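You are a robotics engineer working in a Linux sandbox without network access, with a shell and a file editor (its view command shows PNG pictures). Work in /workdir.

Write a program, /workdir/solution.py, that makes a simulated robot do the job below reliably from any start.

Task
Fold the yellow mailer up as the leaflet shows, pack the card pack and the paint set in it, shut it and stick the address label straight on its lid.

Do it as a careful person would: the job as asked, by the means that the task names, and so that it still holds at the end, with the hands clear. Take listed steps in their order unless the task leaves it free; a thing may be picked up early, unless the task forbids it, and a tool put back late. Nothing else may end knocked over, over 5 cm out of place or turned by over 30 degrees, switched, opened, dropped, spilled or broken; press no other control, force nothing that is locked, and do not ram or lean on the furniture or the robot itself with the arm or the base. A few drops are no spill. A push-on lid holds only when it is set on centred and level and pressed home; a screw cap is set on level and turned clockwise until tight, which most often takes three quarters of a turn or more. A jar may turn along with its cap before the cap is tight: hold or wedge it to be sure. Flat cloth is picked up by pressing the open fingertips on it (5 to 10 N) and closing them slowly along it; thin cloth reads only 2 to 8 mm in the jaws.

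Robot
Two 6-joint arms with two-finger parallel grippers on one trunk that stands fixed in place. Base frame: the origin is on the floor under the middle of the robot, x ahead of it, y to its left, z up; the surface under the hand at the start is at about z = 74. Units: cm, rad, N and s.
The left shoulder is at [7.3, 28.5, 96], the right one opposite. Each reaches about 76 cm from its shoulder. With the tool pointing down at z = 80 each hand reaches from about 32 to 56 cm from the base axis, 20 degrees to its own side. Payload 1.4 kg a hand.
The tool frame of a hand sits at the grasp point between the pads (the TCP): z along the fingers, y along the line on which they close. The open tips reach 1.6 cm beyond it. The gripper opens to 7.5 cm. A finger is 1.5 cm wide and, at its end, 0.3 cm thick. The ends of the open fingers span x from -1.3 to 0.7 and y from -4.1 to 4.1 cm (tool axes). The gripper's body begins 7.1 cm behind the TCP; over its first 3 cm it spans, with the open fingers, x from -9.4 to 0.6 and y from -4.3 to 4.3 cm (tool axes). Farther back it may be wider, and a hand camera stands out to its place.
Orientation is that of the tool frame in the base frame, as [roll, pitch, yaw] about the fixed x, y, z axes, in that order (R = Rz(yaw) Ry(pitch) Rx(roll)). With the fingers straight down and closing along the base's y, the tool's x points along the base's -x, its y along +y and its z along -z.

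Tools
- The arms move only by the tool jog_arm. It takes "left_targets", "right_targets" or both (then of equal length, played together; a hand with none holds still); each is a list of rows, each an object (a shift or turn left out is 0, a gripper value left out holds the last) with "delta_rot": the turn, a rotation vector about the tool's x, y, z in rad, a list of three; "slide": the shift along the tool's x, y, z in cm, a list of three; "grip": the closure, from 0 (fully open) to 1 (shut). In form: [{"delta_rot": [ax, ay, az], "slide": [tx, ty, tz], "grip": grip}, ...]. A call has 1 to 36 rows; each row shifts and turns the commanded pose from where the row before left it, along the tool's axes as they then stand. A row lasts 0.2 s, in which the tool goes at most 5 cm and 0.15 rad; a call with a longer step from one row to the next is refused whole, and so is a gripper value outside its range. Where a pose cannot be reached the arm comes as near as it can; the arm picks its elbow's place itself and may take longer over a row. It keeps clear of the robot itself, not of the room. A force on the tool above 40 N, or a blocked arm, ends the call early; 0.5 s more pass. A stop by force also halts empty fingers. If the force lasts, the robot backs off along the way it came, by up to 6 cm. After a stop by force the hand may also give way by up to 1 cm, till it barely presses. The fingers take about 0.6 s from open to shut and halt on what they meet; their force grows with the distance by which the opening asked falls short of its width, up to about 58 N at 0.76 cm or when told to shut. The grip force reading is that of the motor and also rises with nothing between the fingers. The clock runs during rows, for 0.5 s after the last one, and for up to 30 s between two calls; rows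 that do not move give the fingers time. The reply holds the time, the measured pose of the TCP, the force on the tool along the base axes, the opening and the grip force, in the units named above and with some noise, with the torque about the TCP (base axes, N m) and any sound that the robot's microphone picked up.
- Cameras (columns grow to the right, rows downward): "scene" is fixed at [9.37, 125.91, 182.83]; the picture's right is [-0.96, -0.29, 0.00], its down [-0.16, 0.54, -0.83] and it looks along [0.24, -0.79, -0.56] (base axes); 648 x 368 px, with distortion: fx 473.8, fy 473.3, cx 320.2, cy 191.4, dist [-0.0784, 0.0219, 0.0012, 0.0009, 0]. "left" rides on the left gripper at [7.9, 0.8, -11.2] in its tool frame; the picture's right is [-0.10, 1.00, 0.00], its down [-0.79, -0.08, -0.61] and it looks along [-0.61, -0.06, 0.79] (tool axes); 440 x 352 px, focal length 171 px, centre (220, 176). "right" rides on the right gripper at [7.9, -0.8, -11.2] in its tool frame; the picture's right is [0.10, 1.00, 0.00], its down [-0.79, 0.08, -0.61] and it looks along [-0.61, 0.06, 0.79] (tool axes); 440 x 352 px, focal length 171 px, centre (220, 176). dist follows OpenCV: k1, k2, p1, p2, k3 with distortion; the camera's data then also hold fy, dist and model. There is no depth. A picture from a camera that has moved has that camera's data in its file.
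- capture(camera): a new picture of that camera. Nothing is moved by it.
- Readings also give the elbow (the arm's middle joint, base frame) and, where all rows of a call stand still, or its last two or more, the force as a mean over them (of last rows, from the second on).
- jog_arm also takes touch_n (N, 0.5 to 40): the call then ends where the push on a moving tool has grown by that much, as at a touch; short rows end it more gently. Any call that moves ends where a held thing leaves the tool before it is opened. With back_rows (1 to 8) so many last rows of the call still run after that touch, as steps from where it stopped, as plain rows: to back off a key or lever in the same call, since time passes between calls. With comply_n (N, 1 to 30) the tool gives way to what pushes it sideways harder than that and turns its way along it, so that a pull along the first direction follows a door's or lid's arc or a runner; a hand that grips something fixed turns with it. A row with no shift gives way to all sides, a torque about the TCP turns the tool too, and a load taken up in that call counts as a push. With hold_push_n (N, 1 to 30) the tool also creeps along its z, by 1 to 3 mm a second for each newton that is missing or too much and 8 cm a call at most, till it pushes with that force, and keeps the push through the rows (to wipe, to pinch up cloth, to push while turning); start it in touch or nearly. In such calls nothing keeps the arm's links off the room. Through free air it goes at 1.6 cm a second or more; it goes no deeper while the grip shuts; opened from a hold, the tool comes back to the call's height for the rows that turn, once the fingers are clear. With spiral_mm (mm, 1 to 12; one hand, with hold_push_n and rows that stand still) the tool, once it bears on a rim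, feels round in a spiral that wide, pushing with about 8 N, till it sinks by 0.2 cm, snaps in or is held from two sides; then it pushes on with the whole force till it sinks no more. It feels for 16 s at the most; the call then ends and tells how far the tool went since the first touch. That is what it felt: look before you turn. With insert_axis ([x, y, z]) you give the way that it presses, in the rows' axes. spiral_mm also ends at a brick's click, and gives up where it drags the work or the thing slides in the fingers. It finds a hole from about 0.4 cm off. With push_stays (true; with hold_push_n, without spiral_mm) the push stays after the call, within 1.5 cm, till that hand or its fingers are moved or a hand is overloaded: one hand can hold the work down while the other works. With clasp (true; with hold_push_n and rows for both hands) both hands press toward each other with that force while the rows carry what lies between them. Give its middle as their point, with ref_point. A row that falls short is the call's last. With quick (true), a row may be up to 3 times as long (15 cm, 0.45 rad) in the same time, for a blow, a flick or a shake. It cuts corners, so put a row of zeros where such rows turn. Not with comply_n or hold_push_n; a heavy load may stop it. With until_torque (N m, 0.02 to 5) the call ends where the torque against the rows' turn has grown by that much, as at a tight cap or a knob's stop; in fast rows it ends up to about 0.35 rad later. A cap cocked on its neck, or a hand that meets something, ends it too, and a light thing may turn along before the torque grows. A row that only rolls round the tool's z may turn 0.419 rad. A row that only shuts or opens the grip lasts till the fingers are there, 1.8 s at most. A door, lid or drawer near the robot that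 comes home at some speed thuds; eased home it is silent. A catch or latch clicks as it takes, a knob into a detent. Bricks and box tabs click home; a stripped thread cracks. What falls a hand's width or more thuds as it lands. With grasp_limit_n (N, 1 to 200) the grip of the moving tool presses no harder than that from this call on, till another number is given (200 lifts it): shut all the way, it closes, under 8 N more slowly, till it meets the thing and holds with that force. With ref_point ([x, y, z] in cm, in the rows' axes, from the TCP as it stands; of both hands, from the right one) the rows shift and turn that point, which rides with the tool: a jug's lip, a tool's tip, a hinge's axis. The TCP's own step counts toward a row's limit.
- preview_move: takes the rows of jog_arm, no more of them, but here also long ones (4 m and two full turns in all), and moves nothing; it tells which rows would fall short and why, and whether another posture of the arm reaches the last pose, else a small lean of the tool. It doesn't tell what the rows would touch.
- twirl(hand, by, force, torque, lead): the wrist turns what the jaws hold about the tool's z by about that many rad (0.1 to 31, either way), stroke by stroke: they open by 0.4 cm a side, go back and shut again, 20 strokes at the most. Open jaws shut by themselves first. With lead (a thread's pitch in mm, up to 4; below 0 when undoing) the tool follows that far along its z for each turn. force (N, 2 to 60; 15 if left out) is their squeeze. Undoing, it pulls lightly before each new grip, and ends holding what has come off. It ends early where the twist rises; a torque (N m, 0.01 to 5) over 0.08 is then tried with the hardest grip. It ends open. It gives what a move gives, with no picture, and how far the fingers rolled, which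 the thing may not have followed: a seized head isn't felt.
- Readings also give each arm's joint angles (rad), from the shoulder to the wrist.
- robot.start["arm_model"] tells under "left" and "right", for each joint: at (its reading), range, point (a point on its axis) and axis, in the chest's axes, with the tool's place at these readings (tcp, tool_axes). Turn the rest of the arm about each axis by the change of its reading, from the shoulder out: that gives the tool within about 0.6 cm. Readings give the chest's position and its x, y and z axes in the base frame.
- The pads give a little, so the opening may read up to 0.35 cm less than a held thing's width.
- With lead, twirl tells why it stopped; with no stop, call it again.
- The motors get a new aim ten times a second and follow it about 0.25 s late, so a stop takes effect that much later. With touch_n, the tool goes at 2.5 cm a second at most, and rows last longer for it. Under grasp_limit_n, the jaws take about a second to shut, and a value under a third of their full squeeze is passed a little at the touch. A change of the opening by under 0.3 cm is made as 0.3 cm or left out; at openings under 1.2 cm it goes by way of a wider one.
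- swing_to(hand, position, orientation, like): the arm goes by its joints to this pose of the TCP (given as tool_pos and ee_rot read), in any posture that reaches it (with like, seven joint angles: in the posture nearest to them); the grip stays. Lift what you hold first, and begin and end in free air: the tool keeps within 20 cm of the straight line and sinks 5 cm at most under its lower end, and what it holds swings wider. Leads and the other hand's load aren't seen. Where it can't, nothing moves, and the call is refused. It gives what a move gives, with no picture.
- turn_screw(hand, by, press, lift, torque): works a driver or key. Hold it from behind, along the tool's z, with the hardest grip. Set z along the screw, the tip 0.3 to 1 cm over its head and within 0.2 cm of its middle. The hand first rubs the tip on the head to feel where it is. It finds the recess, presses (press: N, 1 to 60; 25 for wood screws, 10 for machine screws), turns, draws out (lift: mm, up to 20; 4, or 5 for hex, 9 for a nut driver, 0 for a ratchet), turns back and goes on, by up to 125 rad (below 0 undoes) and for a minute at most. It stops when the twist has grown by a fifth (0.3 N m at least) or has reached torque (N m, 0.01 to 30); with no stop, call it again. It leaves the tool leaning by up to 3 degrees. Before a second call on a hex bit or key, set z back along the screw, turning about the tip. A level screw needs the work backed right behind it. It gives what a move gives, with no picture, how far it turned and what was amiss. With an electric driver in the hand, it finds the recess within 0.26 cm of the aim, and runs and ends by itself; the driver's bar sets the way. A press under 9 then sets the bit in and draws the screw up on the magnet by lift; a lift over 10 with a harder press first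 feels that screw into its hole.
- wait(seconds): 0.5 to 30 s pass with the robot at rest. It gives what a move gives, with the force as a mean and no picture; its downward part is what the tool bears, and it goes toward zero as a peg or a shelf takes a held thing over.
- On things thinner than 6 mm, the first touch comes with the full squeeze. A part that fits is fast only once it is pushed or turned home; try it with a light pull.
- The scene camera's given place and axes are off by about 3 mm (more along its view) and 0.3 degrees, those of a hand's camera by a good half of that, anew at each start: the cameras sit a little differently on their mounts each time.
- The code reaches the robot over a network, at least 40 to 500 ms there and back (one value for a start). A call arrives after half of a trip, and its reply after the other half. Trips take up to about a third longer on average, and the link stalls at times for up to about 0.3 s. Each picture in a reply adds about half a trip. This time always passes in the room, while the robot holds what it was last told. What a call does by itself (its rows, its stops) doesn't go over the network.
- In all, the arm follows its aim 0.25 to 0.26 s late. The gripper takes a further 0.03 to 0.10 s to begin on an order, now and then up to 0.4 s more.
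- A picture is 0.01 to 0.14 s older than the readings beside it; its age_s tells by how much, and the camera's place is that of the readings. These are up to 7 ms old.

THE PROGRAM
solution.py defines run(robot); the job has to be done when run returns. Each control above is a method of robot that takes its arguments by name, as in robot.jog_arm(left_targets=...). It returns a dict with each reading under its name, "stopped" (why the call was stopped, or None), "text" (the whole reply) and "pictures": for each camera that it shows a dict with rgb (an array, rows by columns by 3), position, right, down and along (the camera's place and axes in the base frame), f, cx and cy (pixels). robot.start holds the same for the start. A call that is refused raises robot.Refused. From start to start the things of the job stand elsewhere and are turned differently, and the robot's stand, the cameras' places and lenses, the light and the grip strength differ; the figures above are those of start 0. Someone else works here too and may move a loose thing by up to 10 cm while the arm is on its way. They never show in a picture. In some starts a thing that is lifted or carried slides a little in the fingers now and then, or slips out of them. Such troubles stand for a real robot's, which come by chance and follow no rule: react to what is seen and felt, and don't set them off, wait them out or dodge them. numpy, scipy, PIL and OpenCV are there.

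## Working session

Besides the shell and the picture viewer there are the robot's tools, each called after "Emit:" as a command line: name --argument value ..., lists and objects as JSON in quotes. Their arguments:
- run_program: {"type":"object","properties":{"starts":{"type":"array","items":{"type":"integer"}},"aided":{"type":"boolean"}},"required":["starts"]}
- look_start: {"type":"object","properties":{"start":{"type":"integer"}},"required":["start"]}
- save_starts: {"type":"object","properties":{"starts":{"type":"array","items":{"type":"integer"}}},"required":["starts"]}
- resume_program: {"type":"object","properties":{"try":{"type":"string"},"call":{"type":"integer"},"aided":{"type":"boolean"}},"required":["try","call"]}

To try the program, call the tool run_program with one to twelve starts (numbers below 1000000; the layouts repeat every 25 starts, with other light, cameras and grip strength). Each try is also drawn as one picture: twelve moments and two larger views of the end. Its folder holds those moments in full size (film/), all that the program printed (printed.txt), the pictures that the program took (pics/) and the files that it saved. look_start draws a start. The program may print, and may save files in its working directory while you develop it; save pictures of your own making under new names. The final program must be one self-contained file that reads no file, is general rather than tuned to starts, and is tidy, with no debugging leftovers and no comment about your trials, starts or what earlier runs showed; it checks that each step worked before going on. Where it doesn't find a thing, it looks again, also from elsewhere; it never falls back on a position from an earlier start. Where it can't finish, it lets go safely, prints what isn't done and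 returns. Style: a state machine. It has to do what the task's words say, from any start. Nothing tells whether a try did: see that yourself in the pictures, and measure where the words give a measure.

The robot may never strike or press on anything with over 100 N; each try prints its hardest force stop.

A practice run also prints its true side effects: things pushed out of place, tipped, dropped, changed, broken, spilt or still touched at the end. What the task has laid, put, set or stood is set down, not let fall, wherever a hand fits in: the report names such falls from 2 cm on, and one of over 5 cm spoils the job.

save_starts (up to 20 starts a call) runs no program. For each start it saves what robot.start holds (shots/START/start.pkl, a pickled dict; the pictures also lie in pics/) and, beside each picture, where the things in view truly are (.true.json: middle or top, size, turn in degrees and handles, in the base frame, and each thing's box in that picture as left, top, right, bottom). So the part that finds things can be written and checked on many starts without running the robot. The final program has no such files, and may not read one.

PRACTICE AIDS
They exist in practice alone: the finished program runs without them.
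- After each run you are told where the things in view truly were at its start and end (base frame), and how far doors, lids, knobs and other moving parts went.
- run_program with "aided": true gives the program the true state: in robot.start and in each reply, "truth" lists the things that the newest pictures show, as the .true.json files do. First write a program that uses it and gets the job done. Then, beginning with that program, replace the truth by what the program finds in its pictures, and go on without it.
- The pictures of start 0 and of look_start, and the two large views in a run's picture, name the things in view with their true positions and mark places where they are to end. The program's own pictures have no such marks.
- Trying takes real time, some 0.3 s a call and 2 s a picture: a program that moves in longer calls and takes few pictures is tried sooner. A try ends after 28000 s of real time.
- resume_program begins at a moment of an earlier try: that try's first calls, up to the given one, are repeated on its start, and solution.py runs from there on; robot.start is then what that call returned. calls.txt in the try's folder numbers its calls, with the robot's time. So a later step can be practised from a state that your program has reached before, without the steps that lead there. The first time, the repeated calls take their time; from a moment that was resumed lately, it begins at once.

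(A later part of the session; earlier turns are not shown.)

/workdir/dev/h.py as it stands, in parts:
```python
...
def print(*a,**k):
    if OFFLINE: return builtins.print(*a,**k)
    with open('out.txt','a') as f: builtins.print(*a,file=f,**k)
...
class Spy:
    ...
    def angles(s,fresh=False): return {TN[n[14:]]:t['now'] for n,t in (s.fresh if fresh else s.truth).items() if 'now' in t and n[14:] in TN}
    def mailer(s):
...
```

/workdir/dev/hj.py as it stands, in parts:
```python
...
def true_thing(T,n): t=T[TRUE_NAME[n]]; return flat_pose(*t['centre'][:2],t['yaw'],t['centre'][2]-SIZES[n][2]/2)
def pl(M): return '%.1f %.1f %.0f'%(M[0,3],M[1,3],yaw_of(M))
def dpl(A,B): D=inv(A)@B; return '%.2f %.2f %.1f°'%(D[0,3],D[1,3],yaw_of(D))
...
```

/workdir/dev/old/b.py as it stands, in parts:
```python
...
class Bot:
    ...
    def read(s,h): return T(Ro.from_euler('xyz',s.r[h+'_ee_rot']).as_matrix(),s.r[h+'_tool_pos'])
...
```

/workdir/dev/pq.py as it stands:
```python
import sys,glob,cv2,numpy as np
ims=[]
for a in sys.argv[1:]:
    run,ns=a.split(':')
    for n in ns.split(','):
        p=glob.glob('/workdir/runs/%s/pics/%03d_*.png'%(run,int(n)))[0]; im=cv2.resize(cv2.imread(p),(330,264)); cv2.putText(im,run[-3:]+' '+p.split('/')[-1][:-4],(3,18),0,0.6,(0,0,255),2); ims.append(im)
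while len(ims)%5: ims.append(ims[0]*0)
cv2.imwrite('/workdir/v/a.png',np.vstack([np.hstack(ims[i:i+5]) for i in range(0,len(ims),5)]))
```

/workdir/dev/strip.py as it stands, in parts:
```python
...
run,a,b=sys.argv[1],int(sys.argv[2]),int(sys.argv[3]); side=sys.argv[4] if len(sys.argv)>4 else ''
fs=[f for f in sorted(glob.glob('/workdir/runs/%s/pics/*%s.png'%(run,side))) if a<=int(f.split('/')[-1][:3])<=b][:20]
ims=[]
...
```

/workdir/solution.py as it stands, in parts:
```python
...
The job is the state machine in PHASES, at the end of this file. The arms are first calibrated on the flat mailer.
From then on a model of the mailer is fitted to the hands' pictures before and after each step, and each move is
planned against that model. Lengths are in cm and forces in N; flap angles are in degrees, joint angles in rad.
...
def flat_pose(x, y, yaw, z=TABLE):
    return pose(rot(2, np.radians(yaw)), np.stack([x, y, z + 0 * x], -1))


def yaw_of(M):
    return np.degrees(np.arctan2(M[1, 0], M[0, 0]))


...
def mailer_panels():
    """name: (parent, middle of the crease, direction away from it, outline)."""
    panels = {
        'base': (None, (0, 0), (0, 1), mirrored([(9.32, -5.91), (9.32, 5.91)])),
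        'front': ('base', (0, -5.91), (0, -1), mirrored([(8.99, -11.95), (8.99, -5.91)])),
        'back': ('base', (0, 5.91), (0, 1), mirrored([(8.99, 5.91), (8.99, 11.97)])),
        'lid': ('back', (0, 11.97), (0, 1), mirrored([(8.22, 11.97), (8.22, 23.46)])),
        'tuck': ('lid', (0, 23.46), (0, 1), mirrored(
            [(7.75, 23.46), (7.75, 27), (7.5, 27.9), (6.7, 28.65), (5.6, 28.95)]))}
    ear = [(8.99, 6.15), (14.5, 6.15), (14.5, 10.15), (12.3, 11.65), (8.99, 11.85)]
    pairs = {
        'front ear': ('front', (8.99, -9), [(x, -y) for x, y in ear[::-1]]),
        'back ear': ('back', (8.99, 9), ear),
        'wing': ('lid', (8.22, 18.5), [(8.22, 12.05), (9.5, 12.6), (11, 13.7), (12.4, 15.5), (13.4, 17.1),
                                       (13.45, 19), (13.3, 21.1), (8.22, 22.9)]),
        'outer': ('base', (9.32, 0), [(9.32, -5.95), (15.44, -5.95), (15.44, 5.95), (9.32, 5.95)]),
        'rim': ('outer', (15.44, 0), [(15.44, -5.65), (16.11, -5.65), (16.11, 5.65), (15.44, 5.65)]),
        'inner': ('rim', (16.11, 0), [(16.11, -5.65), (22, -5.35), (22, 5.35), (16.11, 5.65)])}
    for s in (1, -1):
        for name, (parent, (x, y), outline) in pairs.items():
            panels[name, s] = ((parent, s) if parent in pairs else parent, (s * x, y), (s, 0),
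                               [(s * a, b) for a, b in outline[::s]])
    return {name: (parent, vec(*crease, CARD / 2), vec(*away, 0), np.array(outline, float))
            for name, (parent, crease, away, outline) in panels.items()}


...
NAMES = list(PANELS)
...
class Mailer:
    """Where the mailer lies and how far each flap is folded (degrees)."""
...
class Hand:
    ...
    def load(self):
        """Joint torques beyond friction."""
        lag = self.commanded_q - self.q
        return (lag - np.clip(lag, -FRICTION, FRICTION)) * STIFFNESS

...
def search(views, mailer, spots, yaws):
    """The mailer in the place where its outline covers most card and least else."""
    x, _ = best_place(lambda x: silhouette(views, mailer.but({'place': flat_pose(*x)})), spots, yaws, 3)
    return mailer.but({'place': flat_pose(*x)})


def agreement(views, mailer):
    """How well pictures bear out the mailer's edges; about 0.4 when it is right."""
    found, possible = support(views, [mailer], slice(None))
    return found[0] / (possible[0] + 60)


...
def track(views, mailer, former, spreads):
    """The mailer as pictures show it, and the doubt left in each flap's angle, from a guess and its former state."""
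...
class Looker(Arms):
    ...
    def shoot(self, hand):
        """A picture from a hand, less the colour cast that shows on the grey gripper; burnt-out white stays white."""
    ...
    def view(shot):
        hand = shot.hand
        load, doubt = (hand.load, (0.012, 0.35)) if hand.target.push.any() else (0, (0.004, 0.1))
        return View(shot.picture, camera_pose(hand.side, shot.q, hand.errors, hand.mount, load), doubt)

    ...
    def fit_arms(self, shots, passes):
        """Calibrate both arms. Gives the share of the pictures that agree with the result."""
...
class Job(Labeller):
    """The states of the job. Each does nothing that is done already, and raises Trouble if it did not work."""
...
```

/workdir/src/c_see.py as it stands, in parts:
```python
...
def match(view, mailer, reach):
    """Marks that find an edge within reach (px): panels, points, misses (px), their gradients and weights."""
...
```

```bash
cd /workdir; cat > dev/wing164.py <<'EOF'
import sys,glob,json,pickle,numpy as np,cv2
sys.path.insert(0,'/workdir')
from solution import *
RUN='/workdir/runs/082_start164/pics/'
def pic(n):
    f=glob.glob(RUN+'%03d_*.png'%n)[0]; d=json.load(open(f[:-3]+'json')); d['rgb']=cv2.imread(f)[...,::-1].copy(); return f.split('_')[-1][:-4],d
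class R:
    start=pickle.load(open(sorted(glob.glob('/workdir/shots/*/start.pkl'))[0],'rb'))
    def capture(self,camera): return {'pictures':{camera:self.next}}
r=R(); job=Job(r); H={'left':job.hands[1],'right':job.hands[-1]}
def shot(n):
    s,d=pic(n); r.next=d; return job.shoot(H[s])
ns=[int(f.split('/')[-1][:3]) for f in sorted(glob.glob(RUN+'0[0-7]*_[lr]*.png'))]
ns=[n for n in ns if 2<n<72]
job.mailer=Mailer(flat_pose(48.9,-10.4,-113))
shots=[shot(n) for n in ns]
v=[job.view(s) for s in shots[:2]]; job.mailer=search(v,job.mailer,[(48.9,-10.4)],[-113])
print(len(shots),job.fit_arms(shots,(True,False,False)),job.mailer.place[:2,3],yaw_of(job.mailer.place))
pickle.dump((job.hands[1].errors,job.hands[-1].errors),open('/tmp/err164.pkl','wb'))
base={'front':90,'back':90,('outer',-1):90,('rim',-1):90,('inner',-1):90,('front ear',-1):90,('back ear',-1):90}
def fit(nn,ang,place):
    views=[job.view(shot(n)) for n in nn]
    m=Mailer(place,{**base,**ang}); m=search(views,m,[place[:2,3]],[yaw_of(place)])
    sp=np.array([20 if n in ang else 1 for n in NAMES],float)
    g,d=track(views,m,m,sp)
    print(nn,'%.1f %.1f %.0f'%(*g.place[:2,3],yaw_of(g.place)),'agree %.2f'%agreement(views,g),' '.join('%s=%.0f(%.0f)'%(n if isinstance(n,str) else n[0],g.angles[n],d[NAMES.index(n)]) for n in ang))
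    return g
P=flat_pose(40.5,-2.4,-88); W=('wing',1); O=('outer',1); I=('inner',1); F=('front ear',1); B=('back ear',1)
for nn,ang in [((541,543),{W:5,O:0,I:75,F:30,B:75,'lid':0}),((547,),{W:5,O:0,I:75,F:30,B:75,'lid':0}),((555,560),{W:5,O:0,I:75,F:87,B:87,'lid':0}),((565,570),{W:5,O:0,I:75,F:87,B:87,'lid':0}),
               ((582,585),{W:5,O:50,I:40,F:87,B:87,'lid':0}),((601,604),{W:20,O:50,I:30,F:87,B:87,'lid':0}),((608,613),{W:20,O:50,I:30,F:87,B:87,'lid':0}),((629,632),{W:30,O:50,I:30,F:87,B:87,'lid':0})]:
    P=fit(nn,ang,P).place
EOF
timeout 500 python3 dev/wing164.py 2>&1 | tail -n 12 | cut -c1-200
```

```text
26 1.0 [ 47.32712907 -11.37776622] -114.69696033198682
(541, 543) 44.4 -10.0 -92 agree 0.22 wing=29(0) outer=-0(1) inner=67(0) front ear=46(7) back ear=71(2) lid=-0(0)
(547,) 44.1 -9.7 -91 agree 0.15 wing=5(20) outer=-4(0) inner=71(1) front ear=34(9) back ear=75(16) lid=-8(0)
(555, 560) 44.3 -10.1 -92 agree 0.12 wing=50(13) outer=-4(0) inner=75(16) front ear=91(3) back ear=90(11) lid=-4(0)
(565, 570) 43.2 -9.7 -90 agree 0.37 wing=32(6) outer=-0(1) inner=68(2) front ear=87(4) back ear=92(4) lid=-8(0)
(582, 585) 43.5 -9.5 -90 agree 0.27 wing=45(1) outer=38(0) inner=33(2) front ear=83(7) back ear=91(7) lid=-8(0)
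(601, 604) 41.2 -5.4 -101 agree 0.05 wing=41(2) outer=46(0) inner=30(0) front ear=82(9) back ear=83(10) lid=0(1)
(608, 613) 41.5 -5.8 -101 agree 0.18 wing=48(4) outer=46(0) inner=32(2) front ear=83(8) back ear=91(21) lid=-8(0)
(629, 632) 41.7 -3.0 -97 agree 0.10 wing=38(2) outer=50(0) inner=26(1) front ear=87(6) back ear=90(6) lid=16(1)
```

```bash
cd /workdir; cat > /tmp/wings.py <<'EOF'
import re,glob
n=0
for f in sorted(glob.glob('/workdir/runs/0[78]*_start*/out.txt')):
    if int(f.split('/')[-2][:3])<72: continue
    L=open(f).read().split('\n'); state=''; plan=''; first=None; peak={}; rest={}; reached=False
    for l in L:
        if l.startswith('== CK'):
            state=re.match(r'== CK \d+ (.*) t=',l)[1]
            if state.startswith('make room to pack'):
                reached=True; rest=dict(re.findall(r'([RL]w)=(-?\d+)',l)); break
        if l.startswith(' > '): plan=l
        if l.startswith('#'):
            for w,a in re.findall(r'([RL]w)=(-?\d+)',l):
                if abs(int(a))>abs(peak.get(w,(0,))[0]): peak[w]=(int(a),state,l.split()[0],plan[3:75])
    n+=reached
    if any(abs(p[0])>=10 for p in peak.values()): print(f.split('/')[-2],{k:v for k,v in peak.items() if abs(v[0])>=10},'rest',rest)
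print(n)
EOF
python3 /tmp/wings.py | cut -c1-230 | tail -n 32
```

```text
67
```

```bash
cd /workdir; sed -i 's/>=10/>=3/g' /tmp/wings.py; python3 /tmp/wings.py | cut -c1-220 | tail -n 14; grep -c "Rw=" runs/080_start13[2-4]/out.txt; sed -n 395,425p runs/082_start164/calls.txt | awk '{printf "%s:%s:%s ", $1,$2, substr($4,1,1)}'; echo; python3 dev/pq.py 082_start164:402,403,405,406,412,413,415,418,419,428,429,442,445,464,530
```

```text
072_start68 {'Lw': (-4, 'roll the first side wall over', '#399', 'roll a side wall left (28, 42) cost 3.1 k1 trunk/cam:0.4 feeder/finger9:')} rest {}
075_start79 {'Lw': (-4, 'roll the first side wall over', '#432', 'roll a side wall left (35, 50) cost 0.7 k7 Li/body:2.5 table/cam:4.4')} rest {}
075_start81 {'Lw': (-4, 'roll the first side wall over', '#472', 'roll a side wall left (35, 50) cost 1.0 k0 trunk/cam:1.8 j3:3.4')} rest {}
075_start82 {'Lw': (-4, 'roll the first side wall over', '#589', 'roll a side wall left (35, 42) cost 1.8 k7 Lw/finger12:1.6 table/cam:4.4')} rest {}
075_start83 {'Lw': (5, 'raise the back wall', '#388', 'pinch a flap left ((-1, 40, -1), 2.8, 71.7, (ba=95)) cost 2.9 k3 fr/body')} rest {'Lw': '4'}
079_start125 {'Rw': (-3, 'fold the second ears in', '#509', 'sweep a flap round right ((0.2/0.2, 0, -90), (0, 4), 152) cost 2.8 k1 Rw')} rest {}
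67
runs/080_start132/out.txt:23
runs/080_start133/out.txt:20
runs/080_start134/out.txt:17
395:621.9:j 396:623.7:j 397:625.3:j 398:625.4:c 399:625.5:c 400:628.1:j 401:628.2:c 402:628.3:c 403:630.1:j 404:630.9:j 405:631.7:j 406:633.5:j 407:634.5:j 408:635.4:j 409:636.5:w 410:637.5:j 411:638.5:j 412:640.1:j 413:641.7:j 414:644.7:j 415:648.3:j 416:649.3:j 417:650.2:j 418:653.5:j 419:653.5:c 420:653.6:c 421:656.4:j 422:657.4:j 423:658.3:j 424:659.8:j 425:660.8:j 
```

View /workdir/v/a.png

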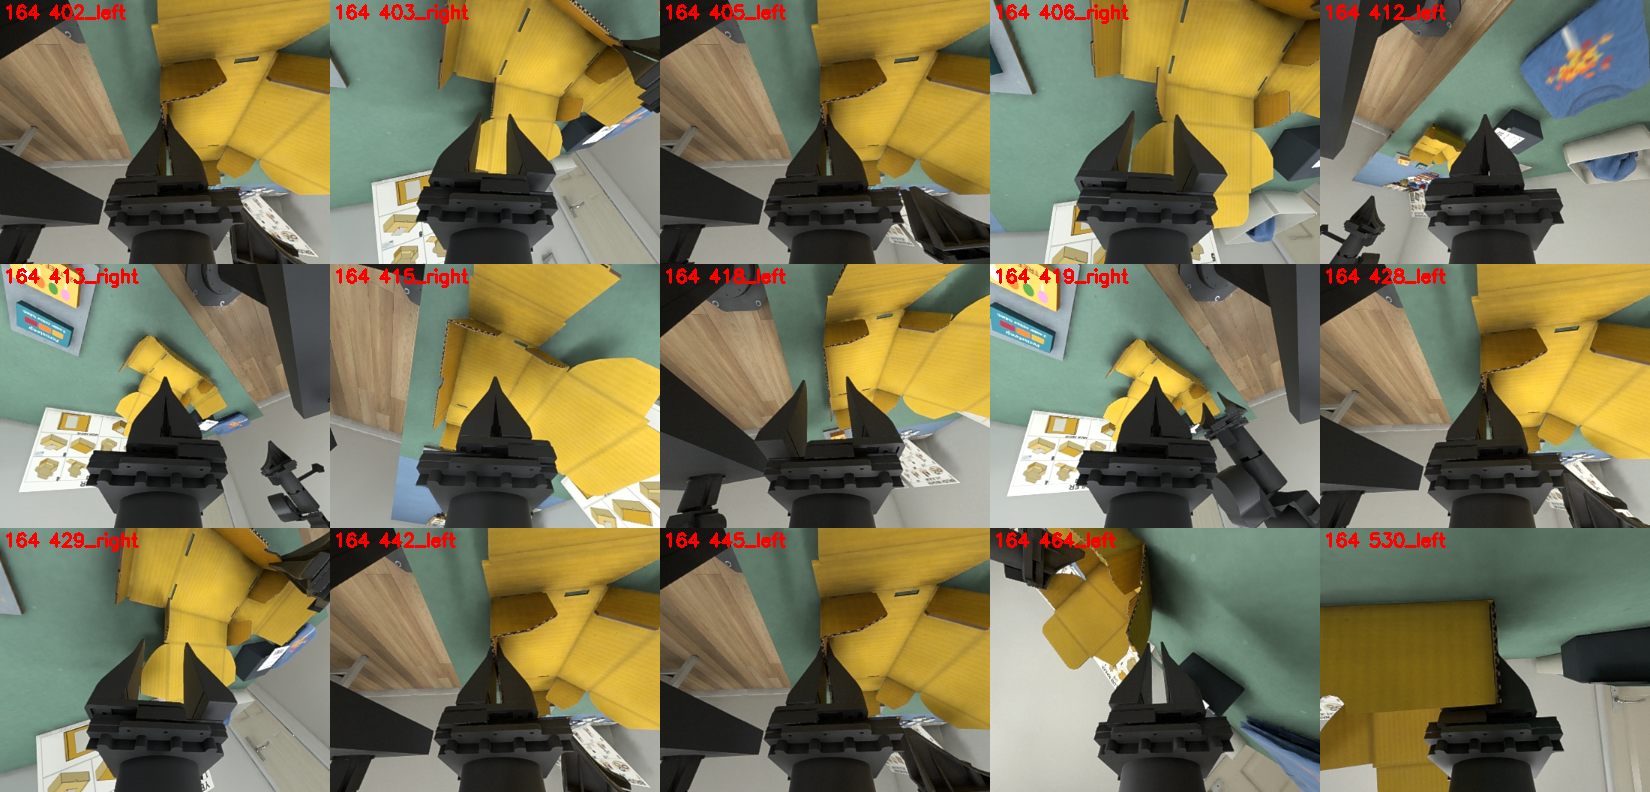

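```bash
cd /workdir; grep -n "def lead" -A 24 src/d_fold.py | cut -d- -f2- | cut -c1-126; grep -n "def steadied" -A 20 src/d_fold.py | cut -d- -f2- | cut -c1-126; grep -n "^def scan" -A 26 src/c_see.py | cut -d- -f2- | cut -c1-126; grep -n "^def outward\|^def span" -A 3 src/*.py | cut -d- -f3- | cut -c1-126; grep -n "def restore\|def checkpoint" -A 7 dev/h.py | cut -c1-200
```

```text
244:    def lead(self, hand, story, press=0):
        """Take the pinched flap through a story."""
        name, hold = hand.busy
        targets = []
        for state in unfold(self.mailer, story):
            shift, angle = distance(self.mailer.flap(name) @ hold, state.flap(name) @ hold)
            for t in span(0, 1, 1 / (max(angle / 0.07, shift / 1.2) + 0.1))[1:]:
                now = between(self.mailer, state, t)
                M = now.flap(name) @ hold
                targets.append(Target(M, 0, self.bending(now, name, M[:3, 3], press)))
            self.mailer = state
        self.move(hand, *targets)

    def relax(self, hand, names, press=0):
        """Ease the creases back to where they will rest, as far as the arm has room."""
        (held, hold), rested = hand.busy, self.mailer.but({name: self.rests[name] for name in names})
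        for share in (1, 0.75, 0.5, 0.25, 0):
            state = between(self.mailer, rested, share)
            if self.leeway(hand, (state.flap(held) @ hold)[None], CARD, state) > 0.3:
                break
        self.lead(hand, [state.angles], press)
        self.mailer = rested

    def let_go(self, hand):
        M, hand.busy = hand.target.pose, None
356:    def steadied(self, hand, plan, *arguments):
        """A way for a hand from a planning method, with the other hand holding the mailer clear of it."""
        holder = self.other(hand)
        holding, holder.busy = holder.busy, None
        try:
            beside = plan(*arguments)
        finally:
            holder.busy = holding
        if holding:
            with suppress(NoRoom):
                way = plan(*arguments)
                if way.cost < beside.cost + 0.4:
                    return way
            self.lift_off(holder)
        try:
            way = self.plan_hold(holder, beside)
        except NoRoom:
            way = self.plan_hold(holder)
        self.arrive(way)
        M = self.mailer.place @ way.settings
        self.move(holder, hover(M, 4.5), hover(M, 0.7), shifted(M, 0.7 * Z), speed=1.5)
215:def scan(views, mailer, name, expected, former, spread):
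    """A flap's likeliest angle and its doubt. It is near the expected angle, or else on the way from its former one."""
    low = max(min(expected, former) - 3.5 * spread, -60 if kind(name) == 'front ear' else -14)
    high = min(max(expected, former) + 3.5 * spread, 172)
    angles = expected + 4 * np.arange(min((low - expected) // 4, 0), max((high - expected) // 4, 0) + 1)
    mailers, moving = [mailer.but({name: angle}) for angle in angles], CARRIES[NAMES.index(name)]
    lowest = np.array([apply(other.frames, CORNERS)[moving, :, 2].min() for other in mailers])
    costs = np.zeros(len(angles))
    for view in views:
        still = paint(view, mailer.frames, ~moving)
        mismatches = [mismatch(view, paint(view, other.frames, moving, still)[1]) for other in mailers]
        far = np.linalg.norm(apply(mailer.flap(name), 3 * Y) - view.camera[:3, 3])
        costs += min(far / 20, 2) * (mismatches - 0.05 * support([view], mailers, moving[OWNER])[0])
    costs += 15 * np.maximum(min(TABLE - 0.1, lowest.max()) - lowest, 0)
    prior = (1 + ((angles - expected) / spread) ** 2 / 3) ** -2 + 0.012 * ((angles - former) * (angles - expected) <= 0)
    odds = prior * np.exp(-4 * np.arcsinh((costs - costs.min()) / 4))
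    best = np.average(angles, weights=odds * (np.abs(angles - angles[odds.argmax()]) < 5))
    return best, np.sqrt(np.average((angles - best) ** 2, weights=odds))


def match(view, mailer, reach):
    """Marks that find an edge within reach (px): panels, points, misses (px), their gradients and weights."""
    edges = Edges(*(a[0] for a in edges_in(view, [mailer], slice(None))))
    offsets = np.arange(-reach, reach + 0.1, 0.5)
    step, level, card, clear = contrast(view, edges, offsets, 1)
    rows = np.arange(len(step))
    merits = step / level.max(1)[:, None] * card * clear * (1 - 0.5 * (offsets / reach) ** 2)
src/d_fold.py:22:def span(begin, end, step):
    return np.linspace(begin, end, int(abs(end - begin) / step) + 2)



src/d_fold.py:48:def outward(flap):
    """The direction off a flap's outer face, but level where that would lead down."""
    return unit(np.maximum(-flap[:3, 2], (-1, -1, 0)))

65:def checkpoint(job,tag=''):
66-    if OFFLINE: return
67-    _register(); sp=job.robot; keep=job.views; job.robot=None; job.views=job.views[-2:]
68-    pickle.dump((job,sp.truth,tag),open('ck_%d.pkl'%sp.n,'wb')); job.robot=sp; job.views=keep
69-    print('== CK %d %s t=%.0f'%(sp.n,tag,sp.time),show_angles(sp.angles()))
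70:def restore(robot,run,n):
71-    _register(); job,tr,tag=pickle.load(open('/workdir/runs/%s/ck_%d.pkl'%(run,n),'rb')); job.robot=Spy(robot,n); job.robot.truth={**tr,**job.robot.truth}; return job,tag
72-def next_variant():
73-    "successive runs take successive entries of dev/queue"
74-    q=open('/workdir/dev/queue').read().split(); open('/workdir/dev/queue','w').write(' '.join(q[1:])); print('VARIANT',q[0]); return q[0]
75-
76-_wait=Arms.wait
77-def _lw(self,seconds):
```

```bash
cd /workdir && md5sum solution.py && diff -rq src dev/src_bak15 | head; wc -l solution.py; python3 dev/sheet.py 082 | tail -3
```

```text
116bda63aa3b6a76d3815e22ec4582bb  solution.py
2674 solution.py
```

```bash
cd /workdir && sed -n 330,520p src/d_fold.py
```

```text
        finally:
            self.mailer = real

    # -- holding the mailer down

    def plan_hold(self, hand, beside=None):
        """The heel on a finished side wall, or else shut fingers on the base, out of the way that the other hand will go."""
        side, partner, states = -hand.side, None, [self.mailer]
        if beside:
            poses, openings, mailers = zip(*beside.keys)
            partner, states = arm_balls(side, np.array(poses), np.array(openings)), states + list(mailers[::-2])
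        if ('outer', side) in self.locked:
            touching, opening = [*product(SIDE_PARTS, [side]), 'table'], 3
            holds = [(self.over_wall(side, LOOSE, y, 0, slant), abs(slant - 48) / 20) for y, slant in WALL_HOLDS]
        else:
            touching, opening, holds = ['table'], 0, []
            for x, y, ahead, inward, roll in product((3, 5.5), (-1, 2.2), (0, 0.3, 0.6), (0.3, 0.6, 0.9), ROLLS):
                R = aim(vec(ahead, inward * side, -1), turn(Z, roll) @ -X)
                M = tip_at(R, apply(self.mailer.place, (x * side, y, 0.4)))
                holds.append((M, np.hypot(ahead, inward - 0.6) + 0.1 * x))
        ways = []
        for M, cost in holds:
            keys = [(shifted(M, opening / 3 * Z), opening, state) for state in states]
            ways.append(Way(hand, [(hover(M), opening, self.mailer)] + keys, inv(self.mailer.place) @ M, cost))
        return self.choose(ways, touching, 'hold the mailer down', partner=partner)

    def steadied(self, hand, plan, *arguments):
        """A way for a hand from a planning method, with the other hand holding the mailer clear of it."""
        holder = self.other(hand)
        holding, holder.busy = holder.busy, None
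        try:
            beside = plan(*arguments)
        finally:
            holder.busy = holding
        if holding:
            with suppress(NoRoom):
                way = plan(*arguments)
                if way.cost < beside.cost + 0.4:
                    return way
            self.lift_off(holder)
        try:
            way = self.plan_hold(holder, beside)
        except NoRoom:
            way = self.plan_hold(holder)
        self.arrive(way)
        M = self.mailer.place @ way.settings
        self.move(holder, hover(M, 4.5), hover(M, 0.7), shifted(M, 0.7 * Z), speed=1.5)
        self.hold(holder, M)
        return plan(*arguments)

    def hold(self, hand, M):
        """Press with shut fingers, or with open ones astride a wall; a squeeze would lever its tabs out."""
        if hand.target.opening:
            self.move(hand, Target(shifted(M, 0.4 * Z), LOOSE), Target(M, LOOSE), bearing(M, LOOSE, 14), loose=True)
        else:
            self.move(hand, M, pressing(M, 0, -16 * Z), loose=True, grasp_limit_n=12)
        hand.busy = True

    def lift_off(self, hand):
        if hand.busy:
            (M, opening, _), hand.busy = hand.target, None
            gape = Target(M, 3 * (hand.opening > 0.5))
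            self.move(hand, Target(M, opening), gape, gape, hover(M, 0.7), hover(M), loose=True)

    # -- sweeping a flap round with shut fingers

    def behind(self, mailer, name, stance, spot):
        """Shut fingers that just touch the outer face of a flap, their tips near a spot of it."""
        flap, index, (pointing, lean, roll) = mailer.flap(name), NAMES.index(name), stance
        away = outward(flap)
        R = aim(pointing - lean * away, turn(Z, roll) @ -X)
        upright = abs(flap[2, 0]) < 0.5
        radius = spot[1] - 0.06 * max(90 - mailer.angles[name], 0) * upright
        M, shifts = tip_at(R, apply(flap, (spot[0], radius, 0))), np.arange(0, 8, 0.05)
        balls = apply(M, HAND_BALLS[:FINGERS, :3]) + shifts[:, None, None] * away
        gaps = panel_gaps(mailer.frames[index], balls, index)[:, 0] - RADII[:FINGERS]
        return shifted(M, shifts[gaps.min(1) < 0].max(initial=0) * away)

    def swept(self, name, angle):
        """The mailer with a flap pushed to an angle; a wall gives a little when its ear is pushed."""
        parent = PANELS[name][0]
        give = np.clip((angle - 90) / 60, 0, 1) * {'base': 0, 'lid': 12 + self.mailer.angles['lid']}.get(parent, 8)
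        return self.mailer.but({name: angle, parent: self.mailer.angles[parent] - give})

    def plan_sweep(self, name, hand, angle, spot):
        """An ear jams on the table if its wall is pushed over, so the fingers lean to touch it low down."""
        lean = 0.42 * (kind(name) == 'front ear' and 'front' not in self.locked)
        states = [self.swept(name, a) for a in np.linspace(self.mailer.angles[name] - 14, angle, 5)]
        ways = []
        for ahead, inward, roll in product((0, 0.2, 0.4, 0.6), (0, 0.2, 0.4, 0.6), ROLLS):
            stance = vec(ahead, -inward * hand.side, -1), lean, roll
            keys = [(self.behind(state, name, stance, spot), 0, state) for state in states]
            halfway = [self.swept(name, a) for a in (40, 70, 95) if lean]
            stand_off = max((-apply(inv(state.flap(name)) @ self.behind(state, name, stance, spot), TIP * Z)[2]
                             for state in halfway), default=0)
            cost = np.hypot(ahead, inward - 0.2) + (6 * max(stand_off - 0.4, 0) if lean else 0.6 * abs(sind(roll)))
            ways.append(Way(hand, [(shifted(keys[0][0], 5 * Z), 0, self.mailer)] + keys, (stance, spot, angle), cost))
        return self.choose(ways, [name, 'table'], 'sweep a flap round')

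    def sweep(self, name, way):
        hand, (stance, spot, angle) = way.hand, way.settings
        self.arrive(way)
        begin = self.mailer.angles[name]
        rest = max(0.58 * angle, begin)

        def at(a, rest):
            state = self.swept(name, a)
            force = YIELD * LENGTH[name] * np.clip((a - rest) / (7 + 0.42 * a), 0, 1) / spot[1] * 100
            return pressing(self.behind(state, name, stance, spot), 0, force * state.flap(name)[:3, 2])

        start = at(begin - 14, begin)
        self.move(hand, shifted(start.pose, 4 * Z), start, *(at(a, begin) for a in span(begin, angle, 12)))
        self.wait(1)
        self.move(hand, *(at(a, rest) for a in span(angle, rest - 12, 18)[1:]), shifted(at(rest - 12, rest).pose, 6 * Z))

    # -- rolling a side wall over

    def cup(self, side, outer, bent, lean, slack, slant, y):
        """Jaws round a side wall: one fingertip on the inner wall, the other `slack` cm outside the outer wall."""
        rim = np.clip((bent - 135) * 1.3, 0, 90)
        mailer = self.mailer.but({('outer', side): outer, ('rim', side): rim, ('inner', side): bent - rim})
        R = mailer.flap(('outer', side), 0)[:3, :3] @ turn(X, -lean) @ turn(Y, slant * side) @ aim(-Z, side * X)
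        touch = apply(mailer.flap(('inner', side)), (-y * side, 3.5, -CARD / 2))
        corner, across = mailer.flap(('rim', side))[:3, 3], side * R[:, 1]
        normal = -mailer.flap(('outer', side))[:3, 2]
        opening = max(across @ (touch - corner), normal @ (corner - touch) / -(normal @ across)) + CARD / 2 + slack
        opening = np.clip(opening, 0.6, OPEN)
        return tip_at(R, touch, side * opening / 2), opening, mailer

    def cup_path(self, side, stance, step):
        (slant, lean), outer = stance, self.mailer.angles['outer', side]
        bent = self.mailer.angles['rim', side] + self.mailer.angles['inner', side]
        stages = np.array([(outer, bent - 22, lean, 1.5, slant, 0.5), (outer + 10, 88, lean, 0.6, slant, 0.5),
                           (74, 96, lean, 0, slant, 0.5), (89, 100, min(lean, 42), 0, slant, 0.5),
                           (89, 130, 24, 0, max(slant, 40), 1), (89, 150, 8, 0, max(slant, 44), 1.5)])
        keys = [self.cup(side, *stage) for stage in graded(stages, step)]
        return [(back_off(keys[0][0], 5), keys[0][1], self.mailer)] + keys

    def over_wall(self, side, opening, y, lift=0, slant=48):
        """Jaws deep over a rolled wall, the outer finger on it and the hand's heel `lift` cm over the rim."""
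        z = 7.17 + lift + (HEEL[2] - TIP + 0.1) * cosd(slant) + HEEL[0] * sind(slant)
        R = self.mailer.flap(('outer', side), 0)[:3, :3] @ turn(Y, slant * side) @ aim(-Z, side * X)
        return tip_at(R, apply(self.mailer.place, (side * (9.45 - opening / 2), y, z)))

    def plan_roll(self, hand, side):
        ways = []
        for stance in product((20, 28, 35, 42), (50, 42, 35)):
            keys = self.cup_path(side, stance, 1)
            keys.append((self.over_wall(side, 2.5, 3.4, 1.7), 2.5, keys[-1][2]))
            ways.append(Way(hand, keys, stance, abs(stance[0] - 35) / 50 + (50 - stance[1]) / 15))
        return self.choose(ways, ['table', *product(SIDE_PARTS, [side])], 'roll a side wall')

    def follow(self, hand, keys):
        """Take the fingertips along a path against the card's spring, pushing harder where they lag."""
        self.move(hand, *(Target(*key[:2]) for key in keys[:2]), grasp_limit_n=200)
        self.settle(hand, 0.2)
        force = np.zeros(3)
        for i in range(2, len(keys), 2):
            self.move(hand, *(pressing(M, opening, force) for M, opening, _ in keys[i:i + 2]), loose=True)
            lag = apply(hand.target.pose, TIP * Z) - hand.tip()
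            self.expect(np.linalg.norm(lag) < 2.6, 'the card does not give way')
            force = np.clip(force + 2 * lag, (-3, -3, -7), (3, 3, 2))

    def roll(self, side, way):
        """Stand the outer wall up, fold the inner wall down over the ears and squeeze it till the rim gives."""
        hand = way.hand
        self.arrive(way)
        self.follow(hand, self.cup_path(side, way.settings, 0.25))
        self.mailer = self.mailer.but(dict(zip(product(SIDE_PARTS, [side]), SPRUNG_BACK)))
        for _ in range(8):
            self.move(hand, *[pressing(self.over_wall(side, 1, 1.5, 1.8), 0, -5 * Z)] * 4, loose=True)
            if hand.opening < 1.05:
                return
        raise Trouble('the side wall does not close')

    def seat(self, hand, side):
        """Bend the rim with the heel of the hand, squeeze the tabs over their slots and press them in.

        A back wall that the other hand holds has to stand just short of the rim's end."""
        def press(opening, most):
            self.jaws(hand, opening)
            for _ in range(8):
                if -hand.target.push[2] < most - 2 and self.clicks == clicks:
                    self.play({hand: [bearing(M, opening, min(8 - hand.target.push[2], most))]})
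            self.wait(0.5)

        clicks = self.clicks
        self.move(hand, Target(hand.pose, hand.opening), Target(hand.pose, 1.7), loose=True)
        for most, y, aside, back in SEATINGS:
            if 'back' not in self.locked:
                self.lead(self.other(hand), [{'back': back}], press=9)
```

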